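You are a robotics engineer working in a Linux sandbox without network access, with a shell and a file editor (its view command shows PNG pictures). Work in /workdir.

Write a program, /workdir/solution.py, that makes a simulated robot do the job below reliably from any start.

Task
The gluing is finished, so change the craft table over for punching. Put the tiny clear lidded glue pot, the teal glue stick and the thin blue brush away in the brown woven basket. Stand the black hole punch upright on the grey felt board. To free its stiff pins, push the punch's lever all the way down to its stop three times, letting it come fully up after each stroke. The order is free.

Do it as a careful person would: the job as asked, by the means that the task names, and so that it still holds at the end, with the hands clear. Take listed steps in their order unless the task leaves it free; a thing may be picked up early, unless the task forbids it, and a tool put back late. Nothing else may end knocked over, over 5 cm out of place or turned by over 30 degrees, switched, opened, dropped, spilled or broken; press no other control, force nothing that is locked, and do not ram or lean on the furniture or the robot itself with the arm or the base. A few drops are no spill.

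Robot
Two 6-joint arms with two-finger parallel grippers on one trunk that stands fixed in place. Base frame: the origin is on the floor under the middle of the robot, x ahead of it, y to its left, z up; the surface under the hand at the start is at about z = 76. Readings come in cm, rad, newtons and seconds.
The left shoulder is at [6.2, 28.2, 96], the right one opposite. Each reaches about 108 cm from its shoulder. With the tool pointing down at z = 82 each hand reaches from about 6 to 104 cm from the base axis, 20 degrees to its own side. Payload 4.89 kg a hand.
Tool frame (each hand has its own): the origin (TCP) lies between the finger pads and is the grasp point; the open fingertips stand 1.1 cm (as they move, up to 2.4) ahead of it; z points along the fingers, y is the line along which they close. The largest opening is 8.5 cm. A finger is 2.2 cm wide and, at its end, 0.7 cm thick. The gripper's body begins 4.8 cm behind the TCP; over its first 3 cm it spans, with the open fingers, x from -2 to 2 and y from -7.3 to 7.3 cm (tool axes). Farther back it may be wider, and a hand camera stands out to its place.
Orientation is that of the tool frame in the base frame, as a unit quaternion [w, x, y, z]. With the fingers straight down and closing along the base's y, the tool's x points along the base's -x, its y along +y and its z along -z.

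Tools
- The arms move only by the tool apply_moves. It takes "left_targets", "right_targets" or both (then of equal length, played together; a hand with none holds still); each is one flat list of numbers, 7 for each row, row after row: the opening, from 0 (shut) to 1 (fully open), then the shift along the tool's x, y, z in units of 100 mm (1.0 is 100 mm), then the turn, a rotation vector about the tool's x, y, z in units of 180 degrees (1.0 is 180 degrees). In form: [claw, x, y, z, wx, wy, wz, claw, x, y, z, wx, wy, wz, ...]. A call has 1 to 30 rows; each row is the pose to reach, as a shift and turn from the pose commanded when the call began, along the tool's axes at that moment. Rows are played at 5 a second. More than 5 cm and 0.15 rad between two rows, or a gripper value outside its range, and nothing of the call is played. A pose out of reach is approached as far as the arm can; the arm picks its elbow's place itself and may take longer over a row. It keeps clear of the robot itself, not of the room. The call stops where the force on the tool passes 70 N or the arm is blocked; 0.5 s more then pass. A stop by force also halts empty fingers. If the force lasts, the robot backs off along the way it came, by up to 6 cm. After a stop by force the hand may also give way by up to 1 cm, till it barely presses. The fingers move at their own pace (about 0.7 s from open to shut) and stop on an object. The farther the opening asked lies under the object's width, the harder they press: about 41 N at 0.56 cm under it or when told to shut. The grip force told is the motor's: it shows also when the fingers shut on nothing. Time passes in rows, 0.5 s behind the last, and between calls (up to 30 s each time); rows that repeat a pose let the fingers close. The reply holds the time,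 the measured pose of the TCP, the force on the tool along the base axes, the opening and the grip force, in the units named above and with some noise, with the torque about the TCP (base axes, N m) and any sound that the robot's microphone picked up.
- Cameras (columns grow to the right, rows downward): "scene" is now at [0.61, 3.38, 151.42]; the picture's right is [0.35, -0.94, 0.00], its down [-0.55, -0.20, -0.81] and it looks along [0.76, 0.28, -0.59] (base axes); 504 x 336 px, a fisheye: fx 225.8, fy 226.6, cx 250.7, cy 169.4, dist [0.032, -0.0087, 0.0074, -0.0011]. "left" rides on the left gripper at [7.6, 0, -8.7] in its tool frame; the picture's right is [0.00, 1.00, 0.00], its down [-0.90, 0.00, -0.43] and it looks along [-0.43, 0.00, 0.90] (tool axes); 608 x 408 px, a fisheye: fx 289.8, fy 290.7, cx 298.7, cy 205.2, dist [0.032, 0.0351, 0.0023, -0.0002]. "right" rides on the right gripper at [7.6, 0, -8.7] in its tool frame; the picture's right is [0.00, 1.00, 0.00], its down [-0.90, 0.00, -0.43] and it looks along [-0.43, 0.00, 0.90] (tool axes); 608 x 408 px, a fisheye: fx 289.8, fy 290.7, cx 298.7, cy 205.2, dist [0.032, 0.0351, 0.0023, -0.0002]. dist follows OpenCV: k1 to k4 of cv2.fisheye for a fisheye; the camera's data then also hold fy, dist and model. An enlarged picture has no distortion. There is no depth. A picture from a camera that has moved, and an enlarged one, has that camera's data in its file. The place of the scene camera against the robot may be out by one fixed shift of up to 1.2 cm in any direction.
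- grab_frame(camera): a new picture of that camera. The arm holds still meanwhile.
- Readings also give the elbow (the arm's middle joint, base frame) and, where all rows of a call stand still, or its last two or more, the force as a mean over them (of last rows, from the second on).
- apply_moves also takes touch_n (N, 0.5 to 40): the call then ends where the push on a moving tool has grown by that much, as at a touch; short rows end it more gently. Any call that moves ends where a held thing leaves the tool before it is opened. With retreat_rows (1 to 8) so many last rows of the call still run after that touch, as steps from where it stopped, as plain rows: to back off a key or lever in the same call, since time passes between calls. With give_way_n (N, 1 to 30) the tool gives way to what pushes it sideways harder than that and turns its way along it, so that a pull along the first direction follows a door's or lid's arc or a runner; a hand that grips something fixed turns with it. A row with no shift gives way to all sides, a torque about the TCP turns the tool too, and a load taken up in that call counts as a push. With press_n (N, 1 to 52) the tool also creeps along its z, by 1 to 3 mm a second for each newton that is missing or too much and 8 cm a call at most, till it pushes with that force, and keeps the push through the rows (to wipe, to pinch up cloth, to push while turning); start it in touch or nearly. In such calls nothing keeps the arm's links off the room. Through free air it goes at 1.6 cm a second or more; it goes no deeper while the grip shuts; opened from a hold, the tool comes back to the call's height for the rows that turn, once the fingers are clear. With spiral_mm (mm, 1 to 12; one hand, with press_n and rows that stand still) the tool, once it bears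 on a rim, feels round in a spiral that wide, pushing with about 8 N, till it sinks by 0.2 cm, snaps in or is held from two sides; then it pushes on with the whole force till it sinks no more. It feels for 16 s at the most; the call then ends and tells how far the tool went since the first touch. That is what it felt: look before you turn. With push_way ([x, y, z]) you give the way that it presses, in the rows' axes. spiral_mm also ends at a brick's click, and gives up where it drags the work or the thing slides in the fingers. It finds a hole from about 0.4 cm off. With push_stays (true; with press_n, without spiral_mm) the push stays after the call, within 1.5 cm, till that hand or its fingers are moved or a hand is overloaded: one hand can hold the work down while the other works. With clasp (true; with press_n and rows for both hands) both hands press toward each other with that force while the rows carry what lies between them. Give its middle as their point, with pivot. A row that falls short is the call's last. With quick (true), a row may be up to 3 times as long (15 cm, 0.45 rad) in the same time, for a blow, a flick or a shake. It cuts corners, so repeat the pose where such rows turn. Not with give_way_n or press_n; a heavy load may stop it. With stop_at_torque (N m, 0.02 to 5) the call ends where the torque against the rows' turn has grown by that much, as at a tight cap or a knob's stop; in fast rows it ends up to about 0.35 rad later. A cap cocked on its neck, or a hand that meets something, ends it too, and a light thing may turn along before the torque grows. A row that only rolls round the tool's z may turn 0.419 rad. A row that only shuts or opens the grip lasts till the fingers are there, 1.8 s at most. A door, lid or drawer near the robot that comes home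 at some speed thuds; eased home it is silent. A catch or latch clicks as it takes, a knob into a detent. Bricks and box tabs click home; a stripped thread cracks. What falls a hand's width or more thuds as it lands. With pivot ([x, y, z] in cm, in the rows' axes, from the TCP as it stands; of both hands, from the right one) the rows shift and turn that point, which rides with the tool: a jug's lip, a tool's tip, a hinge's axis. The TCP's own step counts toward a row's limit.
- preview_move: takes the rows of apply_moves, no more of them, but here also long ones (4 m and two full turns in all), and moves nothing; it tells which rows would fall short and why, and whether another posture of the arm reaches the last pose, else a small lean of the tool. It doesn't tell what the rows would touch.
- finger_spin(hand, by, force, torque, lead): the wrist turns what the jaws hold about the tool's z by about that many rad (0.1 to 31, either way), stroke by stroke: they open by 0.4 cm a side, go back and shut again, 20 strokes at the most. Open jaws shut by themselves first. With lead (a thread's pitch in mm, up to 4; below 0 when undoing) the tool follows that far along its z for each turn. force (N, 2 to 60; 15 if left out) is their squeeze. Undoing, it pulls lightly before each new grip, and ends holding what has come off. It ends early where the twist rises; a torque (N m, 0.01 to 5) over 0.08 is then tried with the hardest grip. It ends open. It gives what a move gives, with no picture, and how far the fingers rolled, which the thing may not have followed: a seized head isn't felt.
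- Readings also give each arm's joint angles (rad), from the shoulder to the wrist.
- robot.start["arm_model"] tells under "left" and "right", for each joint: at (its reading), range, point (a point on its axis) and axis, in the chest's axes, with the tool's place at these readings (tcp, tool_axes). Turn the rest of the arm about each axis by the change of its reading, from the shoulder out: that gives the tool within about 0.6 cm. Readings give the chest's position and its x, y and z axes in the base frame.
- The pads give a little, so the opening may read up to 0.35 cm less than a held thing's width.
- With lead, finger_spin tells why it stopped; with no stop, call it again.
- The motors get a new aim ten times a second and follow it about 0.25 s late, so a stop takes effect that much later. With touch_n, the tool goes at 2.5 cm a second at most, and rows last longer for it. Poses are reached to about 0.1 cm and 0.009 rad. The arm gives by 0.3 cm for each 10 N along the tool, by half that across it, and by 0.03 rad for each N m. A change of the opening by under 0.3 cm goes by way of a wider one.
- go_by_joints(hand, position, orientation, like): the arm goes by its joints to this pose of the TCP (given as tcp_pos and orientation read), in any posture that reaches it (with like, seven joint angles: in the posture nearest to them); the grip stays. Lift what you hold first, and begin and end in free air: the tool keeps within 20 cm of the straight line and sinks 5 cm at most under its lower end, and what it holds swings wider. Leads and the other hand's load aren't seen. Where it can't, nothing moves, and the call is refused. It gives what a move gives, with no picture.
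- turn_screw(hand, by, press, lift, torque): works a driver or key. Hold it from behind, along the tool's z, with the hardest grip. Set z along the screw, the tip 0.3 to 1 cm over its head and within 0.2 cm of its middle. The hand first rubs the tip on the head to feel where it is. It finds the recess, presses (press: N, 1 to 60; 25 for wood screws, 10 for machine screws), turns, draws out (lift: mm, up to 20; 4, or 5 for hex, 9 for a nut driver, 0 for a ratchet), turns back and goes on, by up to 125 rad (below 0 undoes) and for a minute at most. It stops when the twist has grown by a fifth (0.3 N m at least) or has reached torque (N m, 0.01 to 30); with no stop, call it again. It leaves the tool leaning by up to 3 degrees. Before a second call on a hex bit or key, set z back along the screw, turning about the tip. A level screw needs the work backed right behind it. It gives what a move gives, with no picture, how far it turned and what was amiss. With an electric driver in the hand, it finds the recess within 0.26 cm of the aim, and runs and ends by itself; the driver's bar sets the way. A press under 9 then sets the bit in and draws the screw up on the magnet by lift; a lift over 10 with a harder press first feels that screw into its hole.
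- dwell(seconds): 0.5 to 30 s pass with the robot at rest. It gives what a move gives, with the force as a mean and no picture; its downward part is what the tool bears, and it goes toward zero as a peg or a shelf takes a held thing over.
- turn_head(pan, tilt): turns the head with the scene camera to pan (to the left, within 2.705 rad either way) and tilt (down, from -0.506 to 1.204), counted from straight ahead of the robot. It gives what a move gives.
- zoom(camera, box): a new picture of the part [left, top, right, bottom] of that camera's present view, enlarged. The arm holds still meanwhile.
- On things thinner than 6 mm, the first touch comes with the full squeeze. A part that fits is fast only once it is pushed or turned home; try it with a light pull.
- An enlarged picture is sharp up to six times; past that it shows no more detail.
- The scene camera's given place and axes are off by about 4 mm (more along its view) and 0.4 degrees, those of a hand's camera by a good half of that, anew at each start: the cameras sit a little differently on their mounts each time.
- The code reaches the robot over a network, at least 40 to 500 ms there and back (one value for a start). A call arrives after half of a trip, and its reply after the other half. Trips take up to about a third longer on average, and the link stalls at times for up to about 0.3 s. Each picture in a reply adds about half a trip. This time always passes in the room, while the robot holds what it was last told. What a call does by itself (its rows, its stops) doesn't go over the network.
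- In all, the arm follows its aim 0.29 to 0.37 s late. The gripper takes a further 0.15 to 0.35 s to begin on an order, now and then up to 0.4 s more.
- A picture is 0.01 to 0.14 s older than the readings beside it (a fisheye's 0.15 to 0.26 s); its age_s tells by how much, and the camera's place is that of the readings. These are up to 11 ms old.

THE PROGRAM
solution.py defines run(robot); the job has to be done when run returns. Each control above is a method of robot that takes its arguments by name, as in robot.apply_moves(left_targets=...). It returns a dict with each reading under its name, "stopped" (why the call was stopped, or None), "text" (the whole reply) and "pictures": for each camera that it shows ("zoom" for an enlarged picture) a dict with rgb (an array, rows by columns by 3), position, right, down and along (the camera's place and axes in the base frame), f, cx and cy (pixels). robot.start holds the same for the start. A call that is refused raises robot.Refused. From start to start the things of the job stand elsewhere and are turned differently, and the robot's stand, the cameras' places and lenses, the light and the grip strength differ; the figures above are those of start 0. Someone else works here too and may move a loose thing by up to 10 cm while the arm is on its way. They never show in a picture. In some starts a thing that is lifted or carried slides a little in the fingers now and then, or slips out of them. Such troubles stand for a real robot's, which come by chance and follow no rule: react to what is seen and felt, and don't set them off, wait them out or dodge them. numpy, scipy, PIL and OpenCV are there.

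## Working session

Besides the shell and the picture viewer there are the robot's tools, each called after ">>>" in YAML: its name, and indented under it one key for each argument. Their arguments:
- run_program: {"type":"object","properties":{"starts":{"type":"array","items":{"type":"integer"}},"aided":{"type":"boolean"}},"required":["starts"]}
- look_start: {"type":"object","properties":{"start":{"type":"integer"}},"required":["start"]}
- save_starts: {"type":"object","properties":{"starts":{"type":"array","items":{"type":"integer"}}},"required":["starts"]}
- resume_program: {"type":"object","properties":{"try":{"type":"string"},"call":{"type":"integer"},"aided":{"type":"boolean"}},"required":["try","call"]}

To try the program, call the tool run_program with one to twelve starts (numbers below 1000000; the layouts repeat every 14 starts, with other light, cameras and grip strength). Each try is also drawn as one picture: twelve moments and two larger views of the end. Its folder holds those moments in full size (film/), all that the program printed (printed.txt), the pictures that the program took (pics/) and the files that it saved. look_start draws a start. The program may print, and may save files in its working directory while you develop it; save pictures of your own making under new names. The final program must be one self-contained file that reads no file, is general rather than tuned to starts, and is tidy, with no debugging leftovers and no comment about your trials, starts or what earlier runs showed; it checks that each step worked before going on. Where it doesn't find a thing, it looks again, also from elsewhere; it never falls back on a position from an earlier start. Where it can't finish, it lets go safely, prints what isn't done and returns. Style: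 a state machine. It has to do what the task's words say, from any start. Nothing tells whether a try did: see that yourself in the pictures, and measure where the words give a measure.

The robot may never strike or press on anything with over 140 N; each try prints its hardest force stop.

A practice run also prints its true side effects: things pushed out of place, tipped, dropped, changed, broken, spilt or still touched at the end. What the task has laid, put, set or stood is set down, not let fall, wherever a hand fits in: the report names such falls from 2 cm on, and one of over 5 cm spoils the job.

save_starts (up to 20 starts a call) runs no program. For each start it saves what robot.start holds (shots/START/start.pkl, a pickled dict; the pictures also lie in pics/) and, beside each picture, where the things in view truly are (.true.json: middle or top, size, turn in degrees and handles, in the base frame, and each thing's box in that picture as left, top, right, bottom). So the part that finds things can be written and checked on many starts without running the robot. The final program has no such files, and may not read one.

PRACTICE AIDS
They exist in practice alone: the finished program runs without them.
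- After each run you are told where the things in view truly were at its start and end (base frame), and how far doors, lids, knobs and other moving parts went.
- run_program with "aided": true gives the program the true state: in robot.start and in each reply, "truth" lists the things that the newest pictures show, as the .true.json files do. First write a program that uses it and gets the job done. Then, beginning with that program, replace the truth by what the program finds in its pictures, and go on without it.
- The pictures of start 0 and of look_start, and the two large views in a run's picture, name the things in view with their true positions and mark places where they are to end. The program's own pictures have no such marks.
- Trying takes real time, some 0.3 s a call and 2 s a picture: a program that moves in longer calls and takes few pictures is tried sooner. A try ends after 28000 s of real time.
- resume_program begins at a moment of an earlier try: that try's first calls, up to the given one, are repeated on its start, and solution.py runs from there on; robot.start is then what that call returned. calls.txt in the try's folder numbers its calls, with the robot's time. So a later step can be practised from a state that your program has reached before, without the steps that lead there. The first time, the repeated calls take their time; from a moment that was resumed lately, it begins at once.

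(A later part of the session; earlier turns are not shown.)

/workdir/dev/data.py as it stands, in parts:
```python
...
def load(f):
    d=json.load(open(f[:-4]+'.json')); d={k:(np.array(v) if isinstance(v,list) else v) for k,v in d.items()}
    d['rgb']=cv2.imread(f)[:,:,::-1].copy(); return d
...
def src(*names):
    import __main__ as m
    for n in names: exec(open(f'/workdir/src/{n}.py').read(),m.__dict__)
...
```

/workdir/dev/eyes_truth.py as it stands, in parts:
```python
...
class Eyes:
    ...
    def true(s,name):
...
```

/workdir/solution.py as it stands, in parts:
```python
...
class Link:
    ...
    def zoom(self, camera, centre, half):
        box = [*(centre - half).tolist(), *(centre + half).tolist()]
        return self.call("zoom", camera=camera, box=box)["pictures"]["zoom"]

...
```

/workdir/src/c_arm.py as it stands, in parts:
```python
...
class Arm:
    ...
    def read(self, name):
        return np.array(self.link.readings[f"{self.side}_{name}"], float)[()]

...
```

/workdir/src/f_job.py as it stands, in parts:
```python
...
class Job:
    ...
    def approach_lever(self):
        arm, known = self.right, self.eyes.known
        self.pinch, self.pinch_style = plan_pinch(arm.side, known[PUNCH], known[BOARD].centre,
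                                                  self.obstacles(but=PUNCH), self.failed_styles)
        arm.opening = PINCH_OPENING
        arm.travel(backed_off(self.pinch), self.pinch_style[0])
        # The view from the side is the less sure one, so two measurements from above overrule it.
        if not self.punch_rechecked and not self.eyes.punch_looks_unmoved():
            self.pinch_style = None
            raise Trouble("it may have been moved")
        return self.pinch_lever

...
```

```bash
cd /workdir; cat dev/plantest2.py dev/plantest3.py dev/q7.py dev/q8.py; cat dev/selfcol3.py; ls runs | tail -40
```

```text
from data import *; src('a_head','b_kin','c_arm','d_view','e_detect','e_eyes','f_job')
import time,sys,collections
rng=np.random.default_rng(1); SH=float(sys.argv[1]); N=int(sys.argv[2])
fails=collections.Counter()
for k in range(14):
    tr={}
    for f in glob.glob(f'/workdir/shots/{k}/**/*.true.json',recursive=True):
        d=json.load(open(f)); d=d if isinstance(d,list) else d.get('things',[])
        for t in d:
            if 'centre' in t: tr[t['name']]=t
    if 'glue pot' not in tr or 'hole punch' not in tr: print(k,'missing',list(tr)); continue
    C=lambda n: np.array(tr[n]['centre'])
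    out=f'{k}:'
    for it in range(N):
        j=lambda: rng.uniform(0.2,1)*SH*heading(rng.uniform(0,7))
        basket=at_height(C('woven basket'),TABLE)+j()*.3; cont=np.zeros((0,4)); ob=[Post(basket,13,TABLE+14.6)]
        for n,s in ((POT,Sighting(C('glue pot')+j())),(STICK,Sighting(C('glue stick')+j()) if it%2==0 else Sighting(at_height(C('glue stick')+j(),77.23),heading(rng.uniform(0,7)))),(BRUSH,Sighting(C('glue brush')+j(),heading(0.56+rng.normal()*SH/20)))):
            if level_distance(s.centre,basket)<13: continue
            try:
                t0=time.time(); g=plan_grip('left',n,s,ob,basket,cont); p=plan_stowing('left',n,g,basket,cont)
                gap=clearance('left',p,g.width+1,[Bowl(basket),Heap(cont)])[0]
                if it<2 and (n!=POT or g.tool[4]): out+=f' {n[-5:]} y{g.tool[3]:.1f} p{g.tool[4]:.2f}>{p[4]:.2f} gap {gap:.1f};'
                cont=np.vstack([cont,np.column_stack([placed(g.load,p)[0],g.load[:,3]])])
            except Trouble as t: fails[n,str(t)]+=1; out+=f' FAIL {n} {s.centre} {s.upright} d{level_distance(s.centre,basket):.0f};'
        board=at_height(C('glue pot')-[35.1,33.2,0],77.2); pu=Sighting(at_height(C('hole punch')+j(),76),heading(math.radians(tr['hole punch']['yaw']-90)+rng.normal()*max(SH/20,.03)))
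        try: _,st=plan_pinch('right',pu,board,ob,[]); out+=f' {st}' if it==0 else ''
        except Trouble as t: fails[PUNCH,str(t)]+=1; out+=f' FAIL punch {pu.centre} {math.degrees(bearing(pu.axis)):.0f};'
    print(out,flush=True)
print(fails)
from data import *; src('a_head','b_kin','c_arm','d_view','e_detect','e_eyes','f_job')
import sys
ob=[Post(np.array([53,36,76.]),13,TABLE+14.6)]; board=np.array([54,-2,77.2])
yaws=range(0,360,15); print(' '*10+''.join(f'{y:5d}' for y in yaws))
for x,y in ((38,-30),(42,-30),(42,-46),(47,-46),(42,-58),(38,-52),(50,-30)):
    out=f'{x:4d} {y:4d} '
    for yaw in yaws:
        try: _,st=plan_pinch('right',Sighting(np.array([x,y,76.]),heading(math.radians(yaw))),board,ob,[]); out+=f'{st[2]:5.1f}'
        except Trouble: out+='    X'
    print(out,flush=True)
from data import *; src('a_head','b_kin','c_arm','d_view','e_detect','e_eyes','f_job')
import pickle
class R: start=pickle.load(open('/workdir/shots/0/start.pkl','rb'))
A=Arm(Link(R),'right')
ob=[Post(np.array([52.8,40.6,76.]),13,TABLE+14.6)]
t,st=plan_pinch('right',Sighting(np.array([46.75,-45.84,76.]),heading(math.radians(125.1))),np.array([54,1,77.2]),ob,[]); print(t,st); p=st[0]
def show(name,t,p):
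    j,l=arm_solution('right',t,p); print(name,t,j[0],body_gap('right',t[None],l[:,-1]),clearance('right',t,3.6,[],p))
show('pinch',t,p); show('back',backed_off(t),p)
t=np.array([38.29,-37.17,98.16,-2.33,.05,-1.33]); show('up',t,p); d=A.raised(t,p); show('dep',d,p); e=A.raised(shifted(d,6*UP),p); show('dep+6',e,p)
g=A.viewpoint(np.array([54,1,77.]),52,0,0,()); show('goal',g,1)
print('smooth',A.is_smooth([d,g],p))
for q in between(d,g,4,.13)[:5]: show('  way',q,p)
for q in ([31.14,-41.94,94.66,-2.43,-0.38,-1.51],[25.05,-40.71,89.96,-2.33,-0.8,-1.53],[31.54,-40.71,87.38,-2.45,-1.,-1.47]):
    for pp in (1,-1): show(f'after{pp}',np.array(q),pp)
print('--- 109')
t,st=plan_pinch('right',Sighting(np.array([47.1,-46.6,76.]),heading(math.radians(-151))),np.array([54,-4,77.2]),ob,[]); print(t,st)
from data import *; src('a_head','b_kin','c_arm','d_view','e_detect','e_eyes','f_job')
import pickle
def seg(P,a,b):
    s=np.clip(np.vecdot(P-a,b-a)/np.vecdot(b-a,b-a),0,1); return np.linalg.norm(P-a-s[...,None]*(b-a),axis=-1)
def gaps(t,p,op):
    j,l=arm_solution('right',t,p); S=hand_spheres(op); P=placed(S,t); own=PAN_AXIS*[1,-1,1]
    f=(seg(P,l[:,1:2],l[:,4:5])-S[:,3]); u=(seg(P,own[None,None],l[:,4:5])-S[:,3])
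    return j,f[:,:-5-0].min(1) if 0 else np.delete(f,20,1).min(1),np.delete(f,20,1).argmin(1),u.min(1),body_gap('right',np.reshape(t,(-1,6)),l[:,-1])
def show(n,t,p,op): j,f,k,u,b=gaps(np.array(t),p,op); print(n,p,op,j[0],'forearm',f,k,'upper',u,'body',b)
for op in (3.6,4.55,8.5):
    show('117 up',[38.29,-37.17,98.16,-2.33,.05,-1.33],-1,op); show('117 up6',[38.29,-37.17,104.16,-2.33,.05,-1.33],-1,op)
show('117 back',[39.36,-38.16,84.55,-2.33,.05,-1.33],-1,3.6)
for p in (1,-1):
    show('109 a',[43.69,-48.49,82.9,-1.06,0,-1.33],p,3.6); show('109 a back',backed_off(np.array([43.69,-48.49,82.9,-1.06,0,-1.33])),p,3.6); show('109 a high',shifted(backed_off(np.array([43.69,-48.49,82.9,-1.06,0,-1.33])),20*UP),p,3.6)
    t=np.array([37.61,-51.98,84.59,-4.21,0,1.33]); show('109 b back',t,p,3.6); show('109 b pinch',shifted(t,7*tool_axes(t)[:,2]),p,3.6)
    show('109 c',[31.64,-55.23,86.29,-4.21,0,1.33],p,3.6); show('109 c+2',[31.64,-55.23,89.29,-4.21,0,1.33],p,3.6); show('109 d',[26.53,-58.02,89.74,-4.21,0,1.33],p,7.6); show('109 ok',[25.26,-58.71,92.13,-4.21,0,1.33],p,8.5)
OK,BAD,Jo,Jb,Fo,Fb=pickle.load(open('/tmp/sc.pkl','rb'))
fo=np.concatenate([gaps(o[0],o[1],3.6)[1] for o in OK]); print('OK forearm',np.sort(fo)[[0,1,5,20,50,100,300]],len(fo), 'j5max',np.sort(np.abs(Jo[:,4]))[-5:])
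rows=[(g[1][0],abs(g[0][0,4]),g[4][0],g[2][0]) for g in (gaps(b[0],b[1],3.6) for b in BAD)]; rows=np.array([r for r in rows if r[2]>0]); print(len(BAD),len(rows)); print(rows[np.argsort(rows[:,0])][::max(1,len(rows)//14)].T)
import sys; sys.path.insert(0,'dev'); from selfcol import *
import pickle
OK,BAD,Jo,Jb,Fo,Fb=pickle.load(open('/tmp/sc.pkl','rb'))
a=np.abs(Jb[:,4]); print(np.sort(a[a>2.3])[:12])
for i in np.where(a<2.65)[0]:
    t=BAD[i][0]; J,l=arm_solution('right',t,BAD[i][1])
    print(Jb[i],{k:round(float(Fb[k][i]),1) for k in('wr-pan','wr-shoulder','wr-upper','wr-trunk','wr-bar','kn-shoulder','kn-upper')},body_gap('right',t,l[:,-1]))
P=np.vstack([o[0] for o in OK]); g=np.concatenate([body_gap('right',o[0],arm_solution('right',*o)[1][:,-1]) for o in OK]); print((g<0).mean(),(g<1.2).mean())
for k in('wr-pan','wr-shoulder','wr-upper','wr-trunk','wr-bar'): print(k,np.sort(Fo[k])[:6])
002_start0
003_start0
004_start0
004_start1
005_start0
006_start0
007_start0
008_start0
009_start1
009_start10
009_start11
009_start12
009_start2
009_start3
009_start4
009_start5
009_start6
009_start7
009_start8
009_start9
010_start14
010_start15
010_start16
011_start100
011_start101
011_start102
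011_start103
012_start104
012_start105
012_start106
012_start107
012_start108
012_start109
012_start110
012_start111
012_start112
012_start113
012_start114
012_start117
```

```bash
cd /workdir; ls runs/012_start117 runs/012_start117/film; sed -n 150,175p runs/012_start117/calls.txt | cut -c1-400; cat runs/012_start117/printed.txt | cut -c1-400; grep -n "punch\|lever" runs/012_start117/trace.txt | head -40 | cut -c1-200
```

```text
runs/012_start117:
calls.txt
film
film.png
log.json
pics
printed.txt
solution.py
trace.txt

runs/012_start117/film:
00_0s.png
01_18s.png
02_32s.png
03_56s.png
04_73s.png
05_89s.png
06_110s.png
07_123s.png
08_148s.png
09_176s.png
10_199s.png
11_238s.png
150 207.0 s go_by_joints
151 207.1 s preview_move
152 208.5 s apply_moves
153 208.6 s preview_move
154 215.1 s apply_moves
155 215.2 s zoom
156 217.1 s apply_moves
157 217.2 s preview_move
158 218.6 s apply_moves
159 218.7 s preview_move
160 221.1 s apply_moves
161 221.2 s preview_move
162 224.7 s apply_moves
163 226.2 s apply_moves
164 227.3 s apply_moves
165 228.4 s apply_moves
166 230.2 s apply_moves
167 230.3 s preview_move
168 231.7 s apply_moves
169 231.8 s preview_move
170 233.2 s apply_moves
171 233.3 s preview_move
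172 234.7 s apply_moves
173 234.8 s preview_move
174 236.2 s apply_moves
175 236.3 s preview_move
hole punch: it may have been moved
   [stop] 224.7 stopped in row 3 (right hand): the force on the tool passed its limit at 422 N (the readings are from after the stop); the commanded pose is now the measured one
hole punch: stopped in row 3 (right hand): the force on the tool passed its limit at 422 N (the readings are from after the stop); the commanded pose is now the measured one
   [stop] 226.2 stopped in row 2 (right hand): the force on the tool passed its limit at 409 N (the readings are from after the stop); the commanded pose is now the measured one
hole punch: stopped in row 2 (right hand): the force on the tool passed its limit at 409 N (the readings are from after the stop); the commanded pose is now the measured one
   [stop] 227.3 stopped in row 1 (right hand): the force on the tool passed its limit at 94 N (the readings are from after the stop); the commanded pose is now the measured one
hole punch: stopped in row 1 (right hand): the force on the tool passed its limit at 94 N (the readings are from after the stop); the commanded pose is now the measured one
   [stop] 228.4 stopped in row 1 (right hand): the force on the tool passed its limit at 77 N (the readings are from after the stop); the commanded pose is now the measured one
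hole punch: stopped in row 1 (right hand): the force on the tool passed its limit at 77 N (the readings are from after the stop); the commanded pose is now the measured one
hole punch: the right hand would fall short: row 1, 2, 3 (row 1: joint 5 at its end (1 is at the shoulder); short by 0.8 cm and 0.0 rad; no clear posture reaches the last pose from here; it does with the tool turned by [0.244, 0.209, -0.419] rad about the base axes)
hole punch: the right hand would fall short: row 1, 2, 3 (row 1: joint 5 at its end (1 is at the shoulder); short by 0.8 cm and 0.0 rad; no clear posture reaches the last pose from here; it does with the tool turned by [0.244, 0.209, -0.419] rad about the base axes)
hole punch: the right hand would fall short: row 1, 2, 3 (row 1: joint 5 at its end (1 is at the shoulder); short by 0.8 cm and 0.0 rad; no clear posture reaches the last pose from here; it does with the tool turned by [0.244, 0.209, -0.419] rad about the base axes)
hole punch: the right hand would fall short: row 1, 2, 3 (row 1: joint 5 at its end (1 is at the shoulder); short by 0.8 cm and 0.0 rad; no clear posture reaches the last pose from here; it does with the tool turned by [0.244, 0.209, -0.419] rad about the base axes)
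hole punch: the right hand would fall short: row 1, 2, 3 (row 1: joint 5 at its end (1 is at the shoulder); short by 0.8 cm and 0.0 rad; no clear posture reaches the last pose from here; it does with the tool turned by [0.244, 0.209, -0.419] rad about the base axes)
Not done: hole punch, lever strokes
47:176.0 129 16 find_punch hole punch [ 40. -48. 110.   0.   0.   0.] 8.52
50:       17 hole punch [([35.75, -28.25, 76.0], 'U', 0.04)]
51:       18 hole punch [([46.25, -45.5, 76.0], 'U', 0.86)]
52:       19 hole punch [([46.25, -45.5, 76.0], 'U', 0.74)]
54:198.9 147 22 approach_lever hole punch [ 38.95 -37.96  98.03  -0.8   -0.36   0.  ] 8.52
56:215.1 155 23 recover hole punch [ 3.935e+01 -3.816e+01  8.455e+01 -2.330e+00  5.000e-02 -1.330e+00] 3.56
57:215.1 155 23 let_go hole punch [ 3.935e+01 -3.816e+01  8.455e+01 -2.330e+00  5.000e-02 -1.330e+00] 3.56
58:221.1 160 23 find_punch hole punch [ 3.829e+01 -3.717e+01  9.816e+01 -2.330e+00  5.000e-02 -1.330e+00] 4.55
59:224.7 162 23 recover hole punch [ 31.14 -41.94  94.66  -2.43  -0.38  -1.51] 8.43
60:224.7 162 23 let_go hole punch [ 31.14 -41.94  94.66  -2.43  -0.38  -1.51] 8.43
61:226.2 163 23 recover hole punch [ 25.05 -40.71  89.96  -2.33  -0.8   -1.53] 7.13
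62:226.2 163 23 let_go hole punch [ 25.05 -40.71  89.96  -2.33  -0.8   -1.53] 7.13
63:227.3 164 23 recover hole punch [ 29.51 -40.33  87.76  -2.42  -0.94  -1.5 ] 8.04
64:227.3 164 23 let_go hole punch [ 29.51 -40.33  87.76  -2.42  -0.94  -1.5 ] 8.04
65:228.4 165 23 recover hole punch [ 31.54 -40.71  87.38  -2.45  -1.    -1.47] 8.23
66:228.4 165 23 let_go hole punch [ 31.54 -40.71  87.38  -2.45  -1.    -1.47] 8.23
67:230.2 167 23 recover hole punch [ 31.54 -40.71  87.38  -2.45  -1.    -1.47] 8.32
68:230.2 167 23 let_go hole punch [ 31.54 -40.71  87.38  -2.45  -1.    -1.47] 8.32
69:231.7 169 23 recover hole punch [ 31.54 -40.71  87.38  -2.45  -1.    -1.47] 8.32
70:231.7 169 23 let_go hole punch [ 31.54 -40.71  87.38  -2.45  -1.    -1.47] 8.32
71:233.2 171 23 recover hole punch [ 31.54 -40.71  87.38  -2.45  -1.    -1.47] 8.35
72:233.2 171 23 let_go hole punch [ 31.54 -40.71  87.38  -2.45  -1.    -1.47] 8.35
73:234.7 173 23 recover hole punch [ 31.54 -40.71  87.38  -2.45  -1.    -1.47] 8.35
74:234.7 173 23 let_go hole punch [ 31.54 -40.71  87.38  -2.45  -1.    -1.47] 8.35
75:236.2 175 23 give_up hole punch [ 31.54 -40.71  87.38  -2.45  -1.    -1.47] 8.3
76:236.2 175 23 let_go hole punch [ 31.54 -40.71  87.38  -2.45  -1.    -1.47] 8.3
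```

```bash
cd /workdir/dev; python3 q8.py; python3 - <<'E'
import pickle
s=pickle.load(open('/workdir/shots/0/start.pkl','rb'))
import pprint; pprint.pprint(s['arm_model']['right'],width=200)
E
cat selfcol.py
```

```text
117 up -1 3.6 [ 0.4  -0.06  2.35  0.19 -2.65 -1.04] forearm [7.53] [10] upper [20.43] body [5.67]
117 up6 -1 3.6 [ 0.4  -0.17  2.26 -0.02 -2.65 -1.04] forearm [7.53] [10] upper [21.81] body [5.67]
117 up -1 4.55 [ 0.4  -0.06  2.35  0.19 -2.65 -1.04] forearm [7.45] [10] upper [20.43] body [5.67]
117 up6 -1 4.55 [ 0.4  -0.17  2.26 -0.02 -2.65 -1.04] forearm [7.45] [10] upper [21.81] body [5.67]
117 up -1 8.5 [ 0.4  -0.06  2.35  0.19 -2.65 -1.04] forearm [7.14] [10] upper [20.43] body [5.67]
117 up6 -1 8.5 [ 0.4  -0.17  2.26 -0.02 -2.65 -1.04] forearm [7.14] [10] upper [21.81] body [5.67]
117 back -1 3.6 [ 0.34  0.33  2.48  0.76 -2.6  -1.1 ] forearm [8.07] [10] upper [20.51] body [5.53]
109 a 1 3.6 [-1.38  0.36  2.79  2.25  0.4  -0.94] forearm [15.31] [19] upper [20.32] body [4.87]
109 a back 1 3.6 [-1.67  0.18  2.74  1.76  0.65 -1.24] forearm [15.02] [19] upper [19.15] body [4.09]
109 a high 1 3.6 [-1.67 -0.51  2.43  0.76  0.65 -1.24] forearm [15.02] [19] upper [20.6] body [4.09]
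109 b back 1 3.6 [-1.69  0.18  2.75  1.75  0.66  1.89] forearm [15.01] [19] upper [19.03] body [3.98]
109 b pinch 1 3.6 [-1.39  0.36  2.79  2.24  0.4   2.2 ] forearm [15.31] [19] upper [20.21] body [4.76]
109 c 1 3.6 [-1.93  0.1   2.68  1.52  0.89  1.77] forearm [14.64] [19] upper [19.77] body [3.04]
109 c+2 1 3.6 [-1.93 -0.04  2.65  1.36  0.89  1.77] forearm [14.64] [19] upper [19.28] body [3.04]
109 d 1 7.6 [-2.09  0.01  2.58  1.3   1.03  1.72] forearm [14.36] [19] upper [18.46] body [-2.07]
109 ok 1 8.5 [-2.12 -0.05  2.53  1.19  1.06  1.71] forearm [14.3] [19] upper [18.19] body [-3.34]
109 a -1 3.6 [-1.38  1.    2.36 -0.68 -0.4   2.2 ] forearm [14.54] [19] upper [16.47] body [2.57]
109 a back -1 3.6 [-1.67  1.02  2.44 -0.85 -0.65  1.9 ] forearm [13.96] [19] upper [14.79] body [0.89]
109 a high -1 3.6 [-1.67  0.22  2.54  4.73 -0.65  1.9 ] forearm [12.18] [19] upper [15.6] body [1.7]
109 b back -1 3.6 [-1.69  1.02  2.45 -0.85 -0.66 -1.25] forearm [13.96] [19] upper [14.7] body [0.8]
109 b pinch -1 3.6 [-1.39  1.    2.37 -0.68 -0.4  -0.95] forearm [14.55] [19] upper [16.38] body [2.48]
109 c -1 3.6 [-1.93  0.96  2.45 -0.98 -0.89 -1.37] forearm [13.29] [19] upper [14.76] body [0.86]
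109 c+2 -1 3.6 [-1.93  0.85  2.49 -1.06 -0.89 -1.37] forearm [13.06] [19] upper [14.25] body [0.35]
109 d -1 7.6 [-2.09  0.83  2.43 -1.17 -1.03 -1.42] forearm [12.45] [19] upper [15.67] body [-2.07]
109 ok -1 8.5 [-2.12  0.74  2.43 -1.26 -1.06 -1.43] forearm [12.1] [19] upper [16.02] body [-3.34]
OK forearm [1.47 1.48 1.79 2.2  2.53 3.06 4.47] 14433 j5max [2.82 2.82 2.84 2.85 2.86]
436 403
[[ 1.12  1.98  2.38  2.8   4.79  5.27  5.55  6.58  6.74  6.79  6.81  6.83  6.86  6.91  6.98]
 [ 2.87  2.73  2.77  2.72  2.88  2.8   2.78  2.78  2.8   2.78  2.76  2.83  2.75  2.74  2.72]
 [25.75 11.02 17.18 14.56 25.46 16.94 12.73 20.54 21.4  18.61  7.73 19.29 18.78 10.89 11.17]
 [20.   20.   20.   20.   23.   23.   23.   14.   14.   14.   10.   10.   10.   10.   14.  ]]
{'at': [0.26546, 0.09861, 0.0, 1.46398, 1.56259, 1.5708, 0.26546],
 'axis': [[0.0, 0.0, 1.0], [-0.2623, 0.965, 0.0], [0.0, 0.0, 0.0], [-0.2623, 0.965, 0.0], [0.2623, -0.965, 0.0], [-0.965, -0.2623, 0.0], [0.0, 0.0, -1.0]],
 'point': [[6.0, -42.0, 0.0], [2.38, -28.68, 0.0], [2.38, -28.68, 0.0], [9.85, -40.23, 42.29], [47.68, -29.94, 42.62], [44.35, -17.69, 42.62], [53.99, -15.07, 32.62]],
 'range': [[-2.96706, 2.96706], [-1.65806, 1.95477], [0.0, 0.0], [0.03491, 2.86234], [-1.15192, 4.76475], [-2.96706, 2.96706], [-3.05433, 3.05433]],
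 'slides': [False, False, False, False, False, False, False],
 'tcp': [53.99, -15.07, 18.41],
 'tool_axes': [[-1.0, 0.0, 0.0], [0.0, 1.0, 0.0], [0.0, 0.0, -1.0]]}
import json,re,glob,collections
for f in ('a_head','b_kin'): exec(open(f'/workdir/src/{f}.py').read())
np.set_printoptions(precision=2,suppress=True,linewidth=150)
D=[o for f in glob.glob('/workdir/runs/010*/prev.json') for o in json.load(open(f))]
def segd(p1,q1,p2,q2):
    t=np.linspace(0,1,21)[:,None,None]; P=p1+(q1-p1)*t; d=q2-p2
    s=np.clip(np.vecdot(P-p2,d)/np.maximum(np.vecdot(d,d),1e-9),0,1); return np.linalg.norm(P-p2-s[...,None]*d,axis=-1).min(0)
def feats(tools,po):
    J,pts=arm_solution('right',tools,po); M=tool_axes(tools); T=tools[:,:3]; z=M[...,2]; x=M[...,0]; y=M[...,1]
    sh=PAN_AXIS*[1,-1,1]+0*T; kn,fe,el=pts[:,0],pts[:,1],pts[:,4]; ac=(kn-fe)/13.4; W=T-24.2*z
    body=dict(pan=(sh-UP*12,sh+UP*2),shoulder=(sh+4*ac,sh+16*ac),upper=(sh+13.8*ac,el+13.8*ac),fore=(el+.7*ac,fe+.7*ac),w1=(fe-ac,kn),trunk=(0*T+UP*20,0*T+UP*140),bar=(0*T+[6,-42,76],0*T+[6,42,76]))
    hand=dict(wr=(W-2*z,W+6*z),grip=(W+10*z,T-7*z),cam=(T-10*z+8.1*x,T-10*z+8.1*x),fing=(T-5*z,T+z),kn=(kn,kn),fe=(fe,fe))
    F={}
    for a in hand:
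        for b in body:
            if a in('kn','fe') and b in('fore','w1'): continue
            F[a+'-'+b]=segd(*hand[a],*body[b])
    return J,F
if __name__=='__main__':
    C=collections.Counter(); OK=[];BAD=[]
    for o in D:
        P=np.array(o['poses']); k=len(P); why=None
        if o['text']:
            m=re.search(r'\(row (\d+): ([^;]*);',o['text']); k=int(m[1])-1; why=m[2]
        C[why]+=1
        if k: OK.append((P[:k],o['posture']))
        if why and 'body' in why: BAD.append((P[k:k+1],o['posture']))
        elif why: 
            J=arm_solution('right',P[k],o['posture'])[0][0]
            if within_limits(J) and C[why]<12: print(why,J)
    print(C)
    fo=[feats(*a) for a in OK]; fb=[feats(*a) for a in BAD]
    Jo=np.vstack([f[0] for f in fo]); Jb=np.vstack([f[0] for f in fb]); print('ok joints',Jo.min(0),Jo.max(0))
    Fo={k:np.concatenate([f[1][k] for f in fo]) for k in fo[0][1]}; Fb={k:np.concatenate([f[1][k] for f in fb]) for k in fo[0][1]}
    left=np.ones(len(Jb),bool)
    for k in Fo: 
        n=(Fb[k]<Fo[k].min()+0.3).sum()
        if n: print(k,round(Fo[k].min(),2),np.percentile(Fo[k],[.1,1]),n); left&=~(Fb[k]<Fo[k].min()+0.3)
    print('unexplained',left.sum(),'of',len(left))
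    import pickle; pickle.dump((OK,BAD,Jo,Jb,Fo,Fb),open('/tmp/sc.pkl','wb'))
    for i in np.where(left)[0][:25]: print(BAD[i][1],BAD[i][0][0],Jb[i])
```

```bash
cd /workdir/dev; cat > q9.py <<'E'
from data import *; src('a_head','b_kin','c_arm','d_view','e_detect','e_eyes','f_job')
import re
for k in range(14):
    tr={}
    for f in glob.glob(f'/workdir/shots/{k}/**/*.true.json',recursive=True):
        d=json.load(open(f)); d=d if isinstance(d,list) else d.get('things',[])
        for t in d:
            if 'centre' in t: tr[t['name']]=t
    print(k,{n[-6:]:(np.round(t['centre'][:2]).tolist(),round(t.get('yaw',0))) for n,t in tr.items()})
for r in sorted(glob.glob('/workdir/runs/01[12]*')):
    L=open(r+'/trace.txt').read().split('\n'); fit=None
    for l in L:
        if ' fit ' in l: 
            if fit is None or 'find_punch' in last: fit=l
        elif l.strip() and not l.startswith('    '): last=l
        if 'pinch_lever' in l: print(r[-3:],fit.strip(),l[l.index('['):])
E
python3 q9.py
```

```text
0 {' stick': ([63.0, 17.0], 177), 'basket': ([50.0, 31.0], -3), 'ue pot': ([84.0, 29.0], -178), ' brush': ([78.0, 10.0], 32), ' punch': ([60.0, -33.0], -99), ' lever': ([58.0, -32.0], 0), 'handle': ([50.0, 38.0], 0), ' board': ([49.0, -4.0], -90), ' towel': ([72.0, -10.0], 0)}
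1 {' stick': ([64.0, 2.0], -117), 'basket': ([44.0, 29.0], 97), 'ue pot': ([84.0, 29.0], -178), ' brush': ([78.0, 10.0], 32), ' punch': ([39.0, -46.0], 107), ' lever': ([40.0, -46.0], 0), 'handle': ([37.0, 28.0], 0), ' board': ([49.0, -4.0], -90)}
2 {' stick': ([74.0, 10.0], 42), 'basket': ([63.0, 31.0], 47), 'ue pot': ([94.0, 24.0], -178), ' brush': ([88.0, 4.0], 32), ' punch': ([56.0, -52.0], 80), ' lever': ([57.0, -52.0], 0), 'handle': ([57.0, 36.0], 0)}
3 {' stick': ([64.0, -1.0], -175), 'basket': ([55.0, 28.0], -4), 'ue pot': ([84.0, 24.0], -178), ' brush': ([78.0, 4.0], 32), ' punch': ([49.0, -60.0], 157), ' lever': ([50.0, -59.0], 0), 'handle': ([56.0, 35.0], 0)}
4 {' stick': ([68.0, 0.0], 143), 'basket': ([63.0, 33.0], 1), 'ue pot': ([89.0, 29.0], -178), ' brush': ([83.0, 10.0], 32), ' punch': ([50.0, -51.0], 69), ' lever': ([51.0, -52.0], 0), 'handle': ([63.0, 40.0], 0)}
5 {' stick': ([67.0, 14.0], -70), 'basket': ([53.0, 41.0], 140), 'ue pot': ([89.0, 34.0], -178), ' brush': ([83.0, 14.0], 32), ' punch': ([47.0, -46.0], -145), ' lever': ([46.0, -45.0], 0), 'handle': ([48.0, 35.0], 0)}
6 {' stick': ([47.0, 16.0], -114), 'basket': ([57.0, 30.0], 180), 'ue pot': ([89.0, 29.0], -178), ' brush': ([83.0, 10.0], 32), ' punch': ([59.0, -42.0], 131), ' lever': ([60.0, -41.0], 0), 'handle': ([57.0, 23.0], 0)}
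7 {' stick': ([74.0, 26.0], -177), 'basket': ([56.0, 33.0], -18), 'ue pot': ([89.0, 29.0], -178), ' brush': ([83.0, 10.0], 32), ' punch': ([46.0, -28.0], -158), ' lever': ([46.0, -27.0], 0), 'handle': ([58.0, 40.0], 0)}
8 {' stick': ([71.0, 3.0], -54), 'basket': ([54.0, 21.0], 85), 'ue pot': ([89.0, 24.0], -178), ' brush': ([83.0, 4.0], 32), ' punch': ([56.0, -52.0], -108), ' lever': ([55.0, -51.0], 0), 'handle': ([47.0, 22.0], 0), ' board': ([54.0, -9.0], -90)}
9 {' stick': ([46.0, 10.0], -72), 'basket': ([43.0, 28.0], -93), 'ue pot': ([84.0, 24.0], -178), ' brush': ([78.0, 4.0], 32), ' punch': ([44.0, -55.0], 170), ' lever': ([44.0, -54.0], 0), 'handle': ([50.0, 28.0], 0), ' board': ([49.0, -9.0], -90)}
10 {' stick': ([72.0, 13.0], 123), 'basket': ([53.0, 23.0], 37), 'ue pot': ([89.0, 24.0], -178), ' brush': ([83.0, 4.0], 32), ' punch': ([44.0, -39.0], 119), ' lever': ([45.0, -38.0], 0), 'handle': ([49.0, 29.0], 0), ' board': ([54.0, -9.0], -90)}
11 {' stick': ([67.0, 2.0], -12), 'basket': ([48.0, 28.0], -9), 'ue pot': ([89.0, 29.0], -178), ' brush': ([83.0, 10.0], 32), ' punch': ([47.0, -47.0], -61), ' lever': ([46.0, -47.0], 0), 'handle': ([49.0, 35.0], 0)}
12 {' stick': ([62.0, 5.0], 18), 'basket': ([53.0, 27.0], -8), 'ue pot': ([84.0, 24.0], -178), ' brush': ([78.0, 4.0], 32), ' punch': ([46.0, -50.0], 130), ' lever': ([46.0, -50.0], 0), 'handle': ([54.0, 34.0], 0), ' board': ([49.0, -9.0], -90), ' towel': ([72.0, -15.0], 0), 'ot lid': ([84.0, 24.0], 0), ' plate': ([82.0, 27.0], 180)}
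13 {' stick': ([47.0, 22.0], -48), 'basket': ([61.0, 40.0], 87), 'ue pot': ([89.0, 34.0], -178), ' brush': ([83.0, 15.0], 32), ' punch': ([57.0, -36.0], 132), ' lever': ([58.0, -35.0], 0), 'handle': ([54.0, 40.0], 0), ' board': ([54.0, 1.0], -90), ' towel': ([77.0, -5.0], 0)}
100 23 fit [([55.6, -51.53, 76.0], -10.1, 0.41)] [ 63.94 -57.72  84.25  -2.33   0.14   1.37] 3.57
101 21 fit [([49.18, -59.88, 76.0], 67.2, 0.41)] [ 5.543e+01 -5.129e+01  8.450e+01 -6.900e-01  7.000e-02  1.340e+00] 3.68
102 25 fit [([49.57, -51.36, 76.0], -21.9, 0.45)] [ 59.5  -55.34  84.59  -1.95   0.     1.33] 3.55
103 21 fit [([46.69, -45.93, 76.0], 125.5, 0.32)] [ 3.872e+01 -3.891e+01  8.450e+01 -2.230e+00  7.000e-02 -1.340e+00] 3.68
104 21 fit [([58.99, -41.61, 76.0], 41.7, 0.37)] [ 66.97 -34.49  84.59  -0.84   0.     1.33] 3.65
105 19 fit [([46.14, -27.78, 76.0], 108.0, 0.32)] [ 4.444e+01 -1.725e+01  8.455e+01  3.260e+00 -5.000e-02 -1.330e+00] 3.58
106 25 fit [([54.71, -51.48, 76.0], 163.3, 0.32)] [ 4.551e+01 -4.619e+01  8.450e+01 -2.150e+00 -7.000e-02 -1.340e+00] 3.55
107 20 fit [([44.07, -54.68, 76.0], 80.8, 0.36)] [ 48.84 -45.26  84.44   2.59  -0.09  -1.35] 3.62
107 26 fit [([45.37, -39.0, 76.0], 55.0, 0.37)] [ 51.5  -30.24  84.59  -0.61   0.     1.33] 3.6
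108 20 fit [([44.38, -39.15, 76.0], 28.0, 0.4)] [ 53.82 -34.12  84.59  -1.08  -0.     1.33] 3.59
109 24 fit [([46.99, -46.86, 76.0], -151.4, 0.36)] [ 37.61 -51.98  84.59  -4.21   0.     1.33] 3.6
110 21 fit [([45.42, -49.92, 76.0], 39.9, 0.33)] [ 53.62 -43.06  84.59  -0.87   0.     1.33] 3.71
111 21 fit [([56.47, -36.31, 76.0], 41.1, 0.39)] [ 64.52 -29.27  84.59  -0.85   0.     1.33] 3.57
112 19 fit [([58.88, -32.6, 76.0], 171.0, 0.35)] [ 48.32 -30.92  84.59   1.41  -0.     1.33] 3.53
113 25 fit [([38.92, -46.16, 76.0], 17.0, 0.39)] [ 49.14 -43.03  84.59  -1.27   0.     1.33] 3.61
114 21 fit [([56.01, -51.82, 76.0], -10.8, 0.44)] [ 64.82 -57.51  84.35   0.89  -0.12  -1.36] 3.65
```

View /workdir/runs/012_start117/film/11_238s.png

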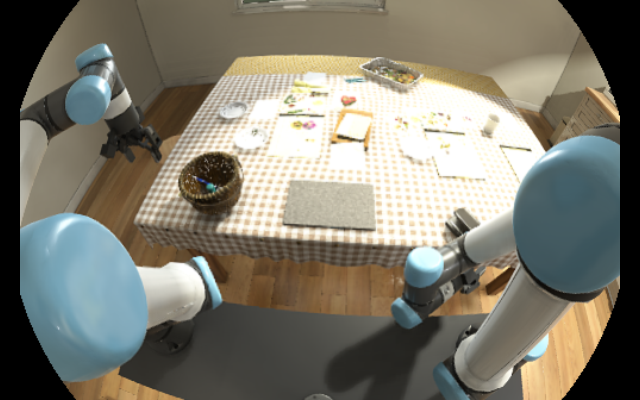

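```bash
cd /workdir; cat > dev/x1.py <<'E'
import numpy as np
from scipy.spatial.transform import Rotation
def run(robot):
    def show(t,r): print(t,r['right_tcp_pos'],'F',r['right_force'],'T',r['right_wrist_torque'],'w',r['right_gripper_width'],r['right_finger_force'],r['right_joint angles'],r.get('stopped'))
    show('start',robot.start)
    robot.turn_head(pan=-0.95,tilt=1.0)
    robot.zoom(camera='scene',box=[150,70,350,270])
    for w in (5.2,5.9,6.6,7.3,7.9,8.5):
        r=robot.apply_moves(right_targets=[w/8.5,0,0,0,0,0,0]*4); show(w,r)
        if np.linalg.norm(r['right_force'])>15 or r['stopped']: break
    robot.zoom(camera='scene',box=[150,70,350,270])
    if r['stopped']: return
    for i in range(6):
        M=Rotation.from_quat(r['right_orientation'],scalar_first=True).as_matrix()
        s=(np.array([0,0,1.0])@M/10).tolist()
        r=robot.apply_moves(right_targets=[w/8.5,*s,0,0,0]*3,touch_n=6); show('up',r)
        if r['stopped']: break
    robot.zoom(camera='scene',box=[150,70,350,270])
E
cp dev/x1.py solution.py
```

```text
(no output)
```

>>> resume_program:
  try: "012_start117"
  call: 160

```text
start 117: the program ran to its end; ended at 232 s after 7 calls; force stops 1, the hardest at 241 N; side effects: none; picture: runs/013_start117/film.png
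truly, at the start (base frame, cm): glue stick middle [67.3, 13.6, 80.8], turned -70.0 degrees; woven basket middle [52.8, 40.6, 83.3], turned 140.0 degrees; glue pot middle [89.1, 34.2, 77.2], turned -178.0 degrees; glue brush middle [83.4, 14.5, 76.6], turned 32.0 degrees; hole punch middle [47.1, -46.0, 77.9], turned -145.0 degrees; felt ironing board top [54.0, 1.0, 77.2], turned -90.0 degrees; hole punch lever middle [46.5, -45.2, 81.8], turned to -0.0 degrees (shut 0.0, open 16.0); basket handle middle [48.3, 34.9, 88.6], turned to 97.0 degrees (shut -97.0, open 97.0)
truly, at the end (base frame, cm): glue stick middle [50.7, 40.5, 81.5], turned -70.0 degrees; woven basket middle [52.8, 40.6, 83.3], turned 140.0 degrees; glue pot middle [55.3, 40.5, 77.7], turned -178.0 degrees; glue brush middle [54.0, 42.5, 83.2], turned 92.0 degrees; hole punch middle [47.1, -46.0, 77.9], turned -145.0 degrees; felt ironing board top [54.0, 1.0, 77.2], turned -90.0 degrees; hole punch lever middle [46.5, -45.2, 81.8], turned to -0.0 degrees (shut 0.0, open 16.0); basket handle middle [48.3, 34.9, 88.6], turned to 97.0 degrees (shut -97.0, open 97.0); glue pot lid middle [55.2, 40.5, 78.8], turned to -0.0 degrees (shut 0.0, open 150.0)
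truly, parts that move: hole punch lever turns from 0 (shut) to 16 (open) degrees: -0 at the start, -0 to -0 on the way, -0 at the end; basket handle turns from -97 (shut) to 97 (open) degrees: 97 at the start, 97 to 97 on the way, 97 at the end; glue pot lid turns from 0 (shut) to 150 (open) degrees: -0 at the start, -0 to -0 on the way, -0 at the end
start [38.32, -37.06, 98.17] F [0.4, -0.1, 0.4] T [-0.01, -0.01, 0.0] w 4.58 0.1 [0.401, -0.049, 0.0, 2.342, 0.178, -2.662, -1.03] None
5.2 [38.32, -37.06, 98.16] F [-0.3, -0.2, -0.7] T [-0.03, 0.0, 0.01] w 5.16 0.0 [0.401, -0.047, 0.0, 2.342, 0.178, -2.663, -1.03] None
5.9 [38.32, -37.06, 98.16] F [-0.6, 0.5, 0.8] T [0.01, 0.01, 0.0] w 5.88 0.0 [0.401, -0.047, 0.0, 2.342, 0.178, -2.663, -1.03] None
6.6 [38.32, -37.06, 98.16] F [-0.2, 0.7, -0.1] T [-0.05, 0.02, 0.02] w 6.55 0.1 [0.401, -0.047, 0.0, 2.342, 0.178, -2.663, -1.03] None
7.3 [41.37, -38.58, 96.74] F [47.2, -81.2, -35.6] T [4.0, 2.52, -0.55] w 4.86 0.1 [0.367, 0.148, 0.0, 2.244, 0.262, -2.815, -1.133] stopped in row 2 (right hand): the force on the tool passed its limit at 241 N (the readings are from after the stop); the commanded pose is now the measured one
```

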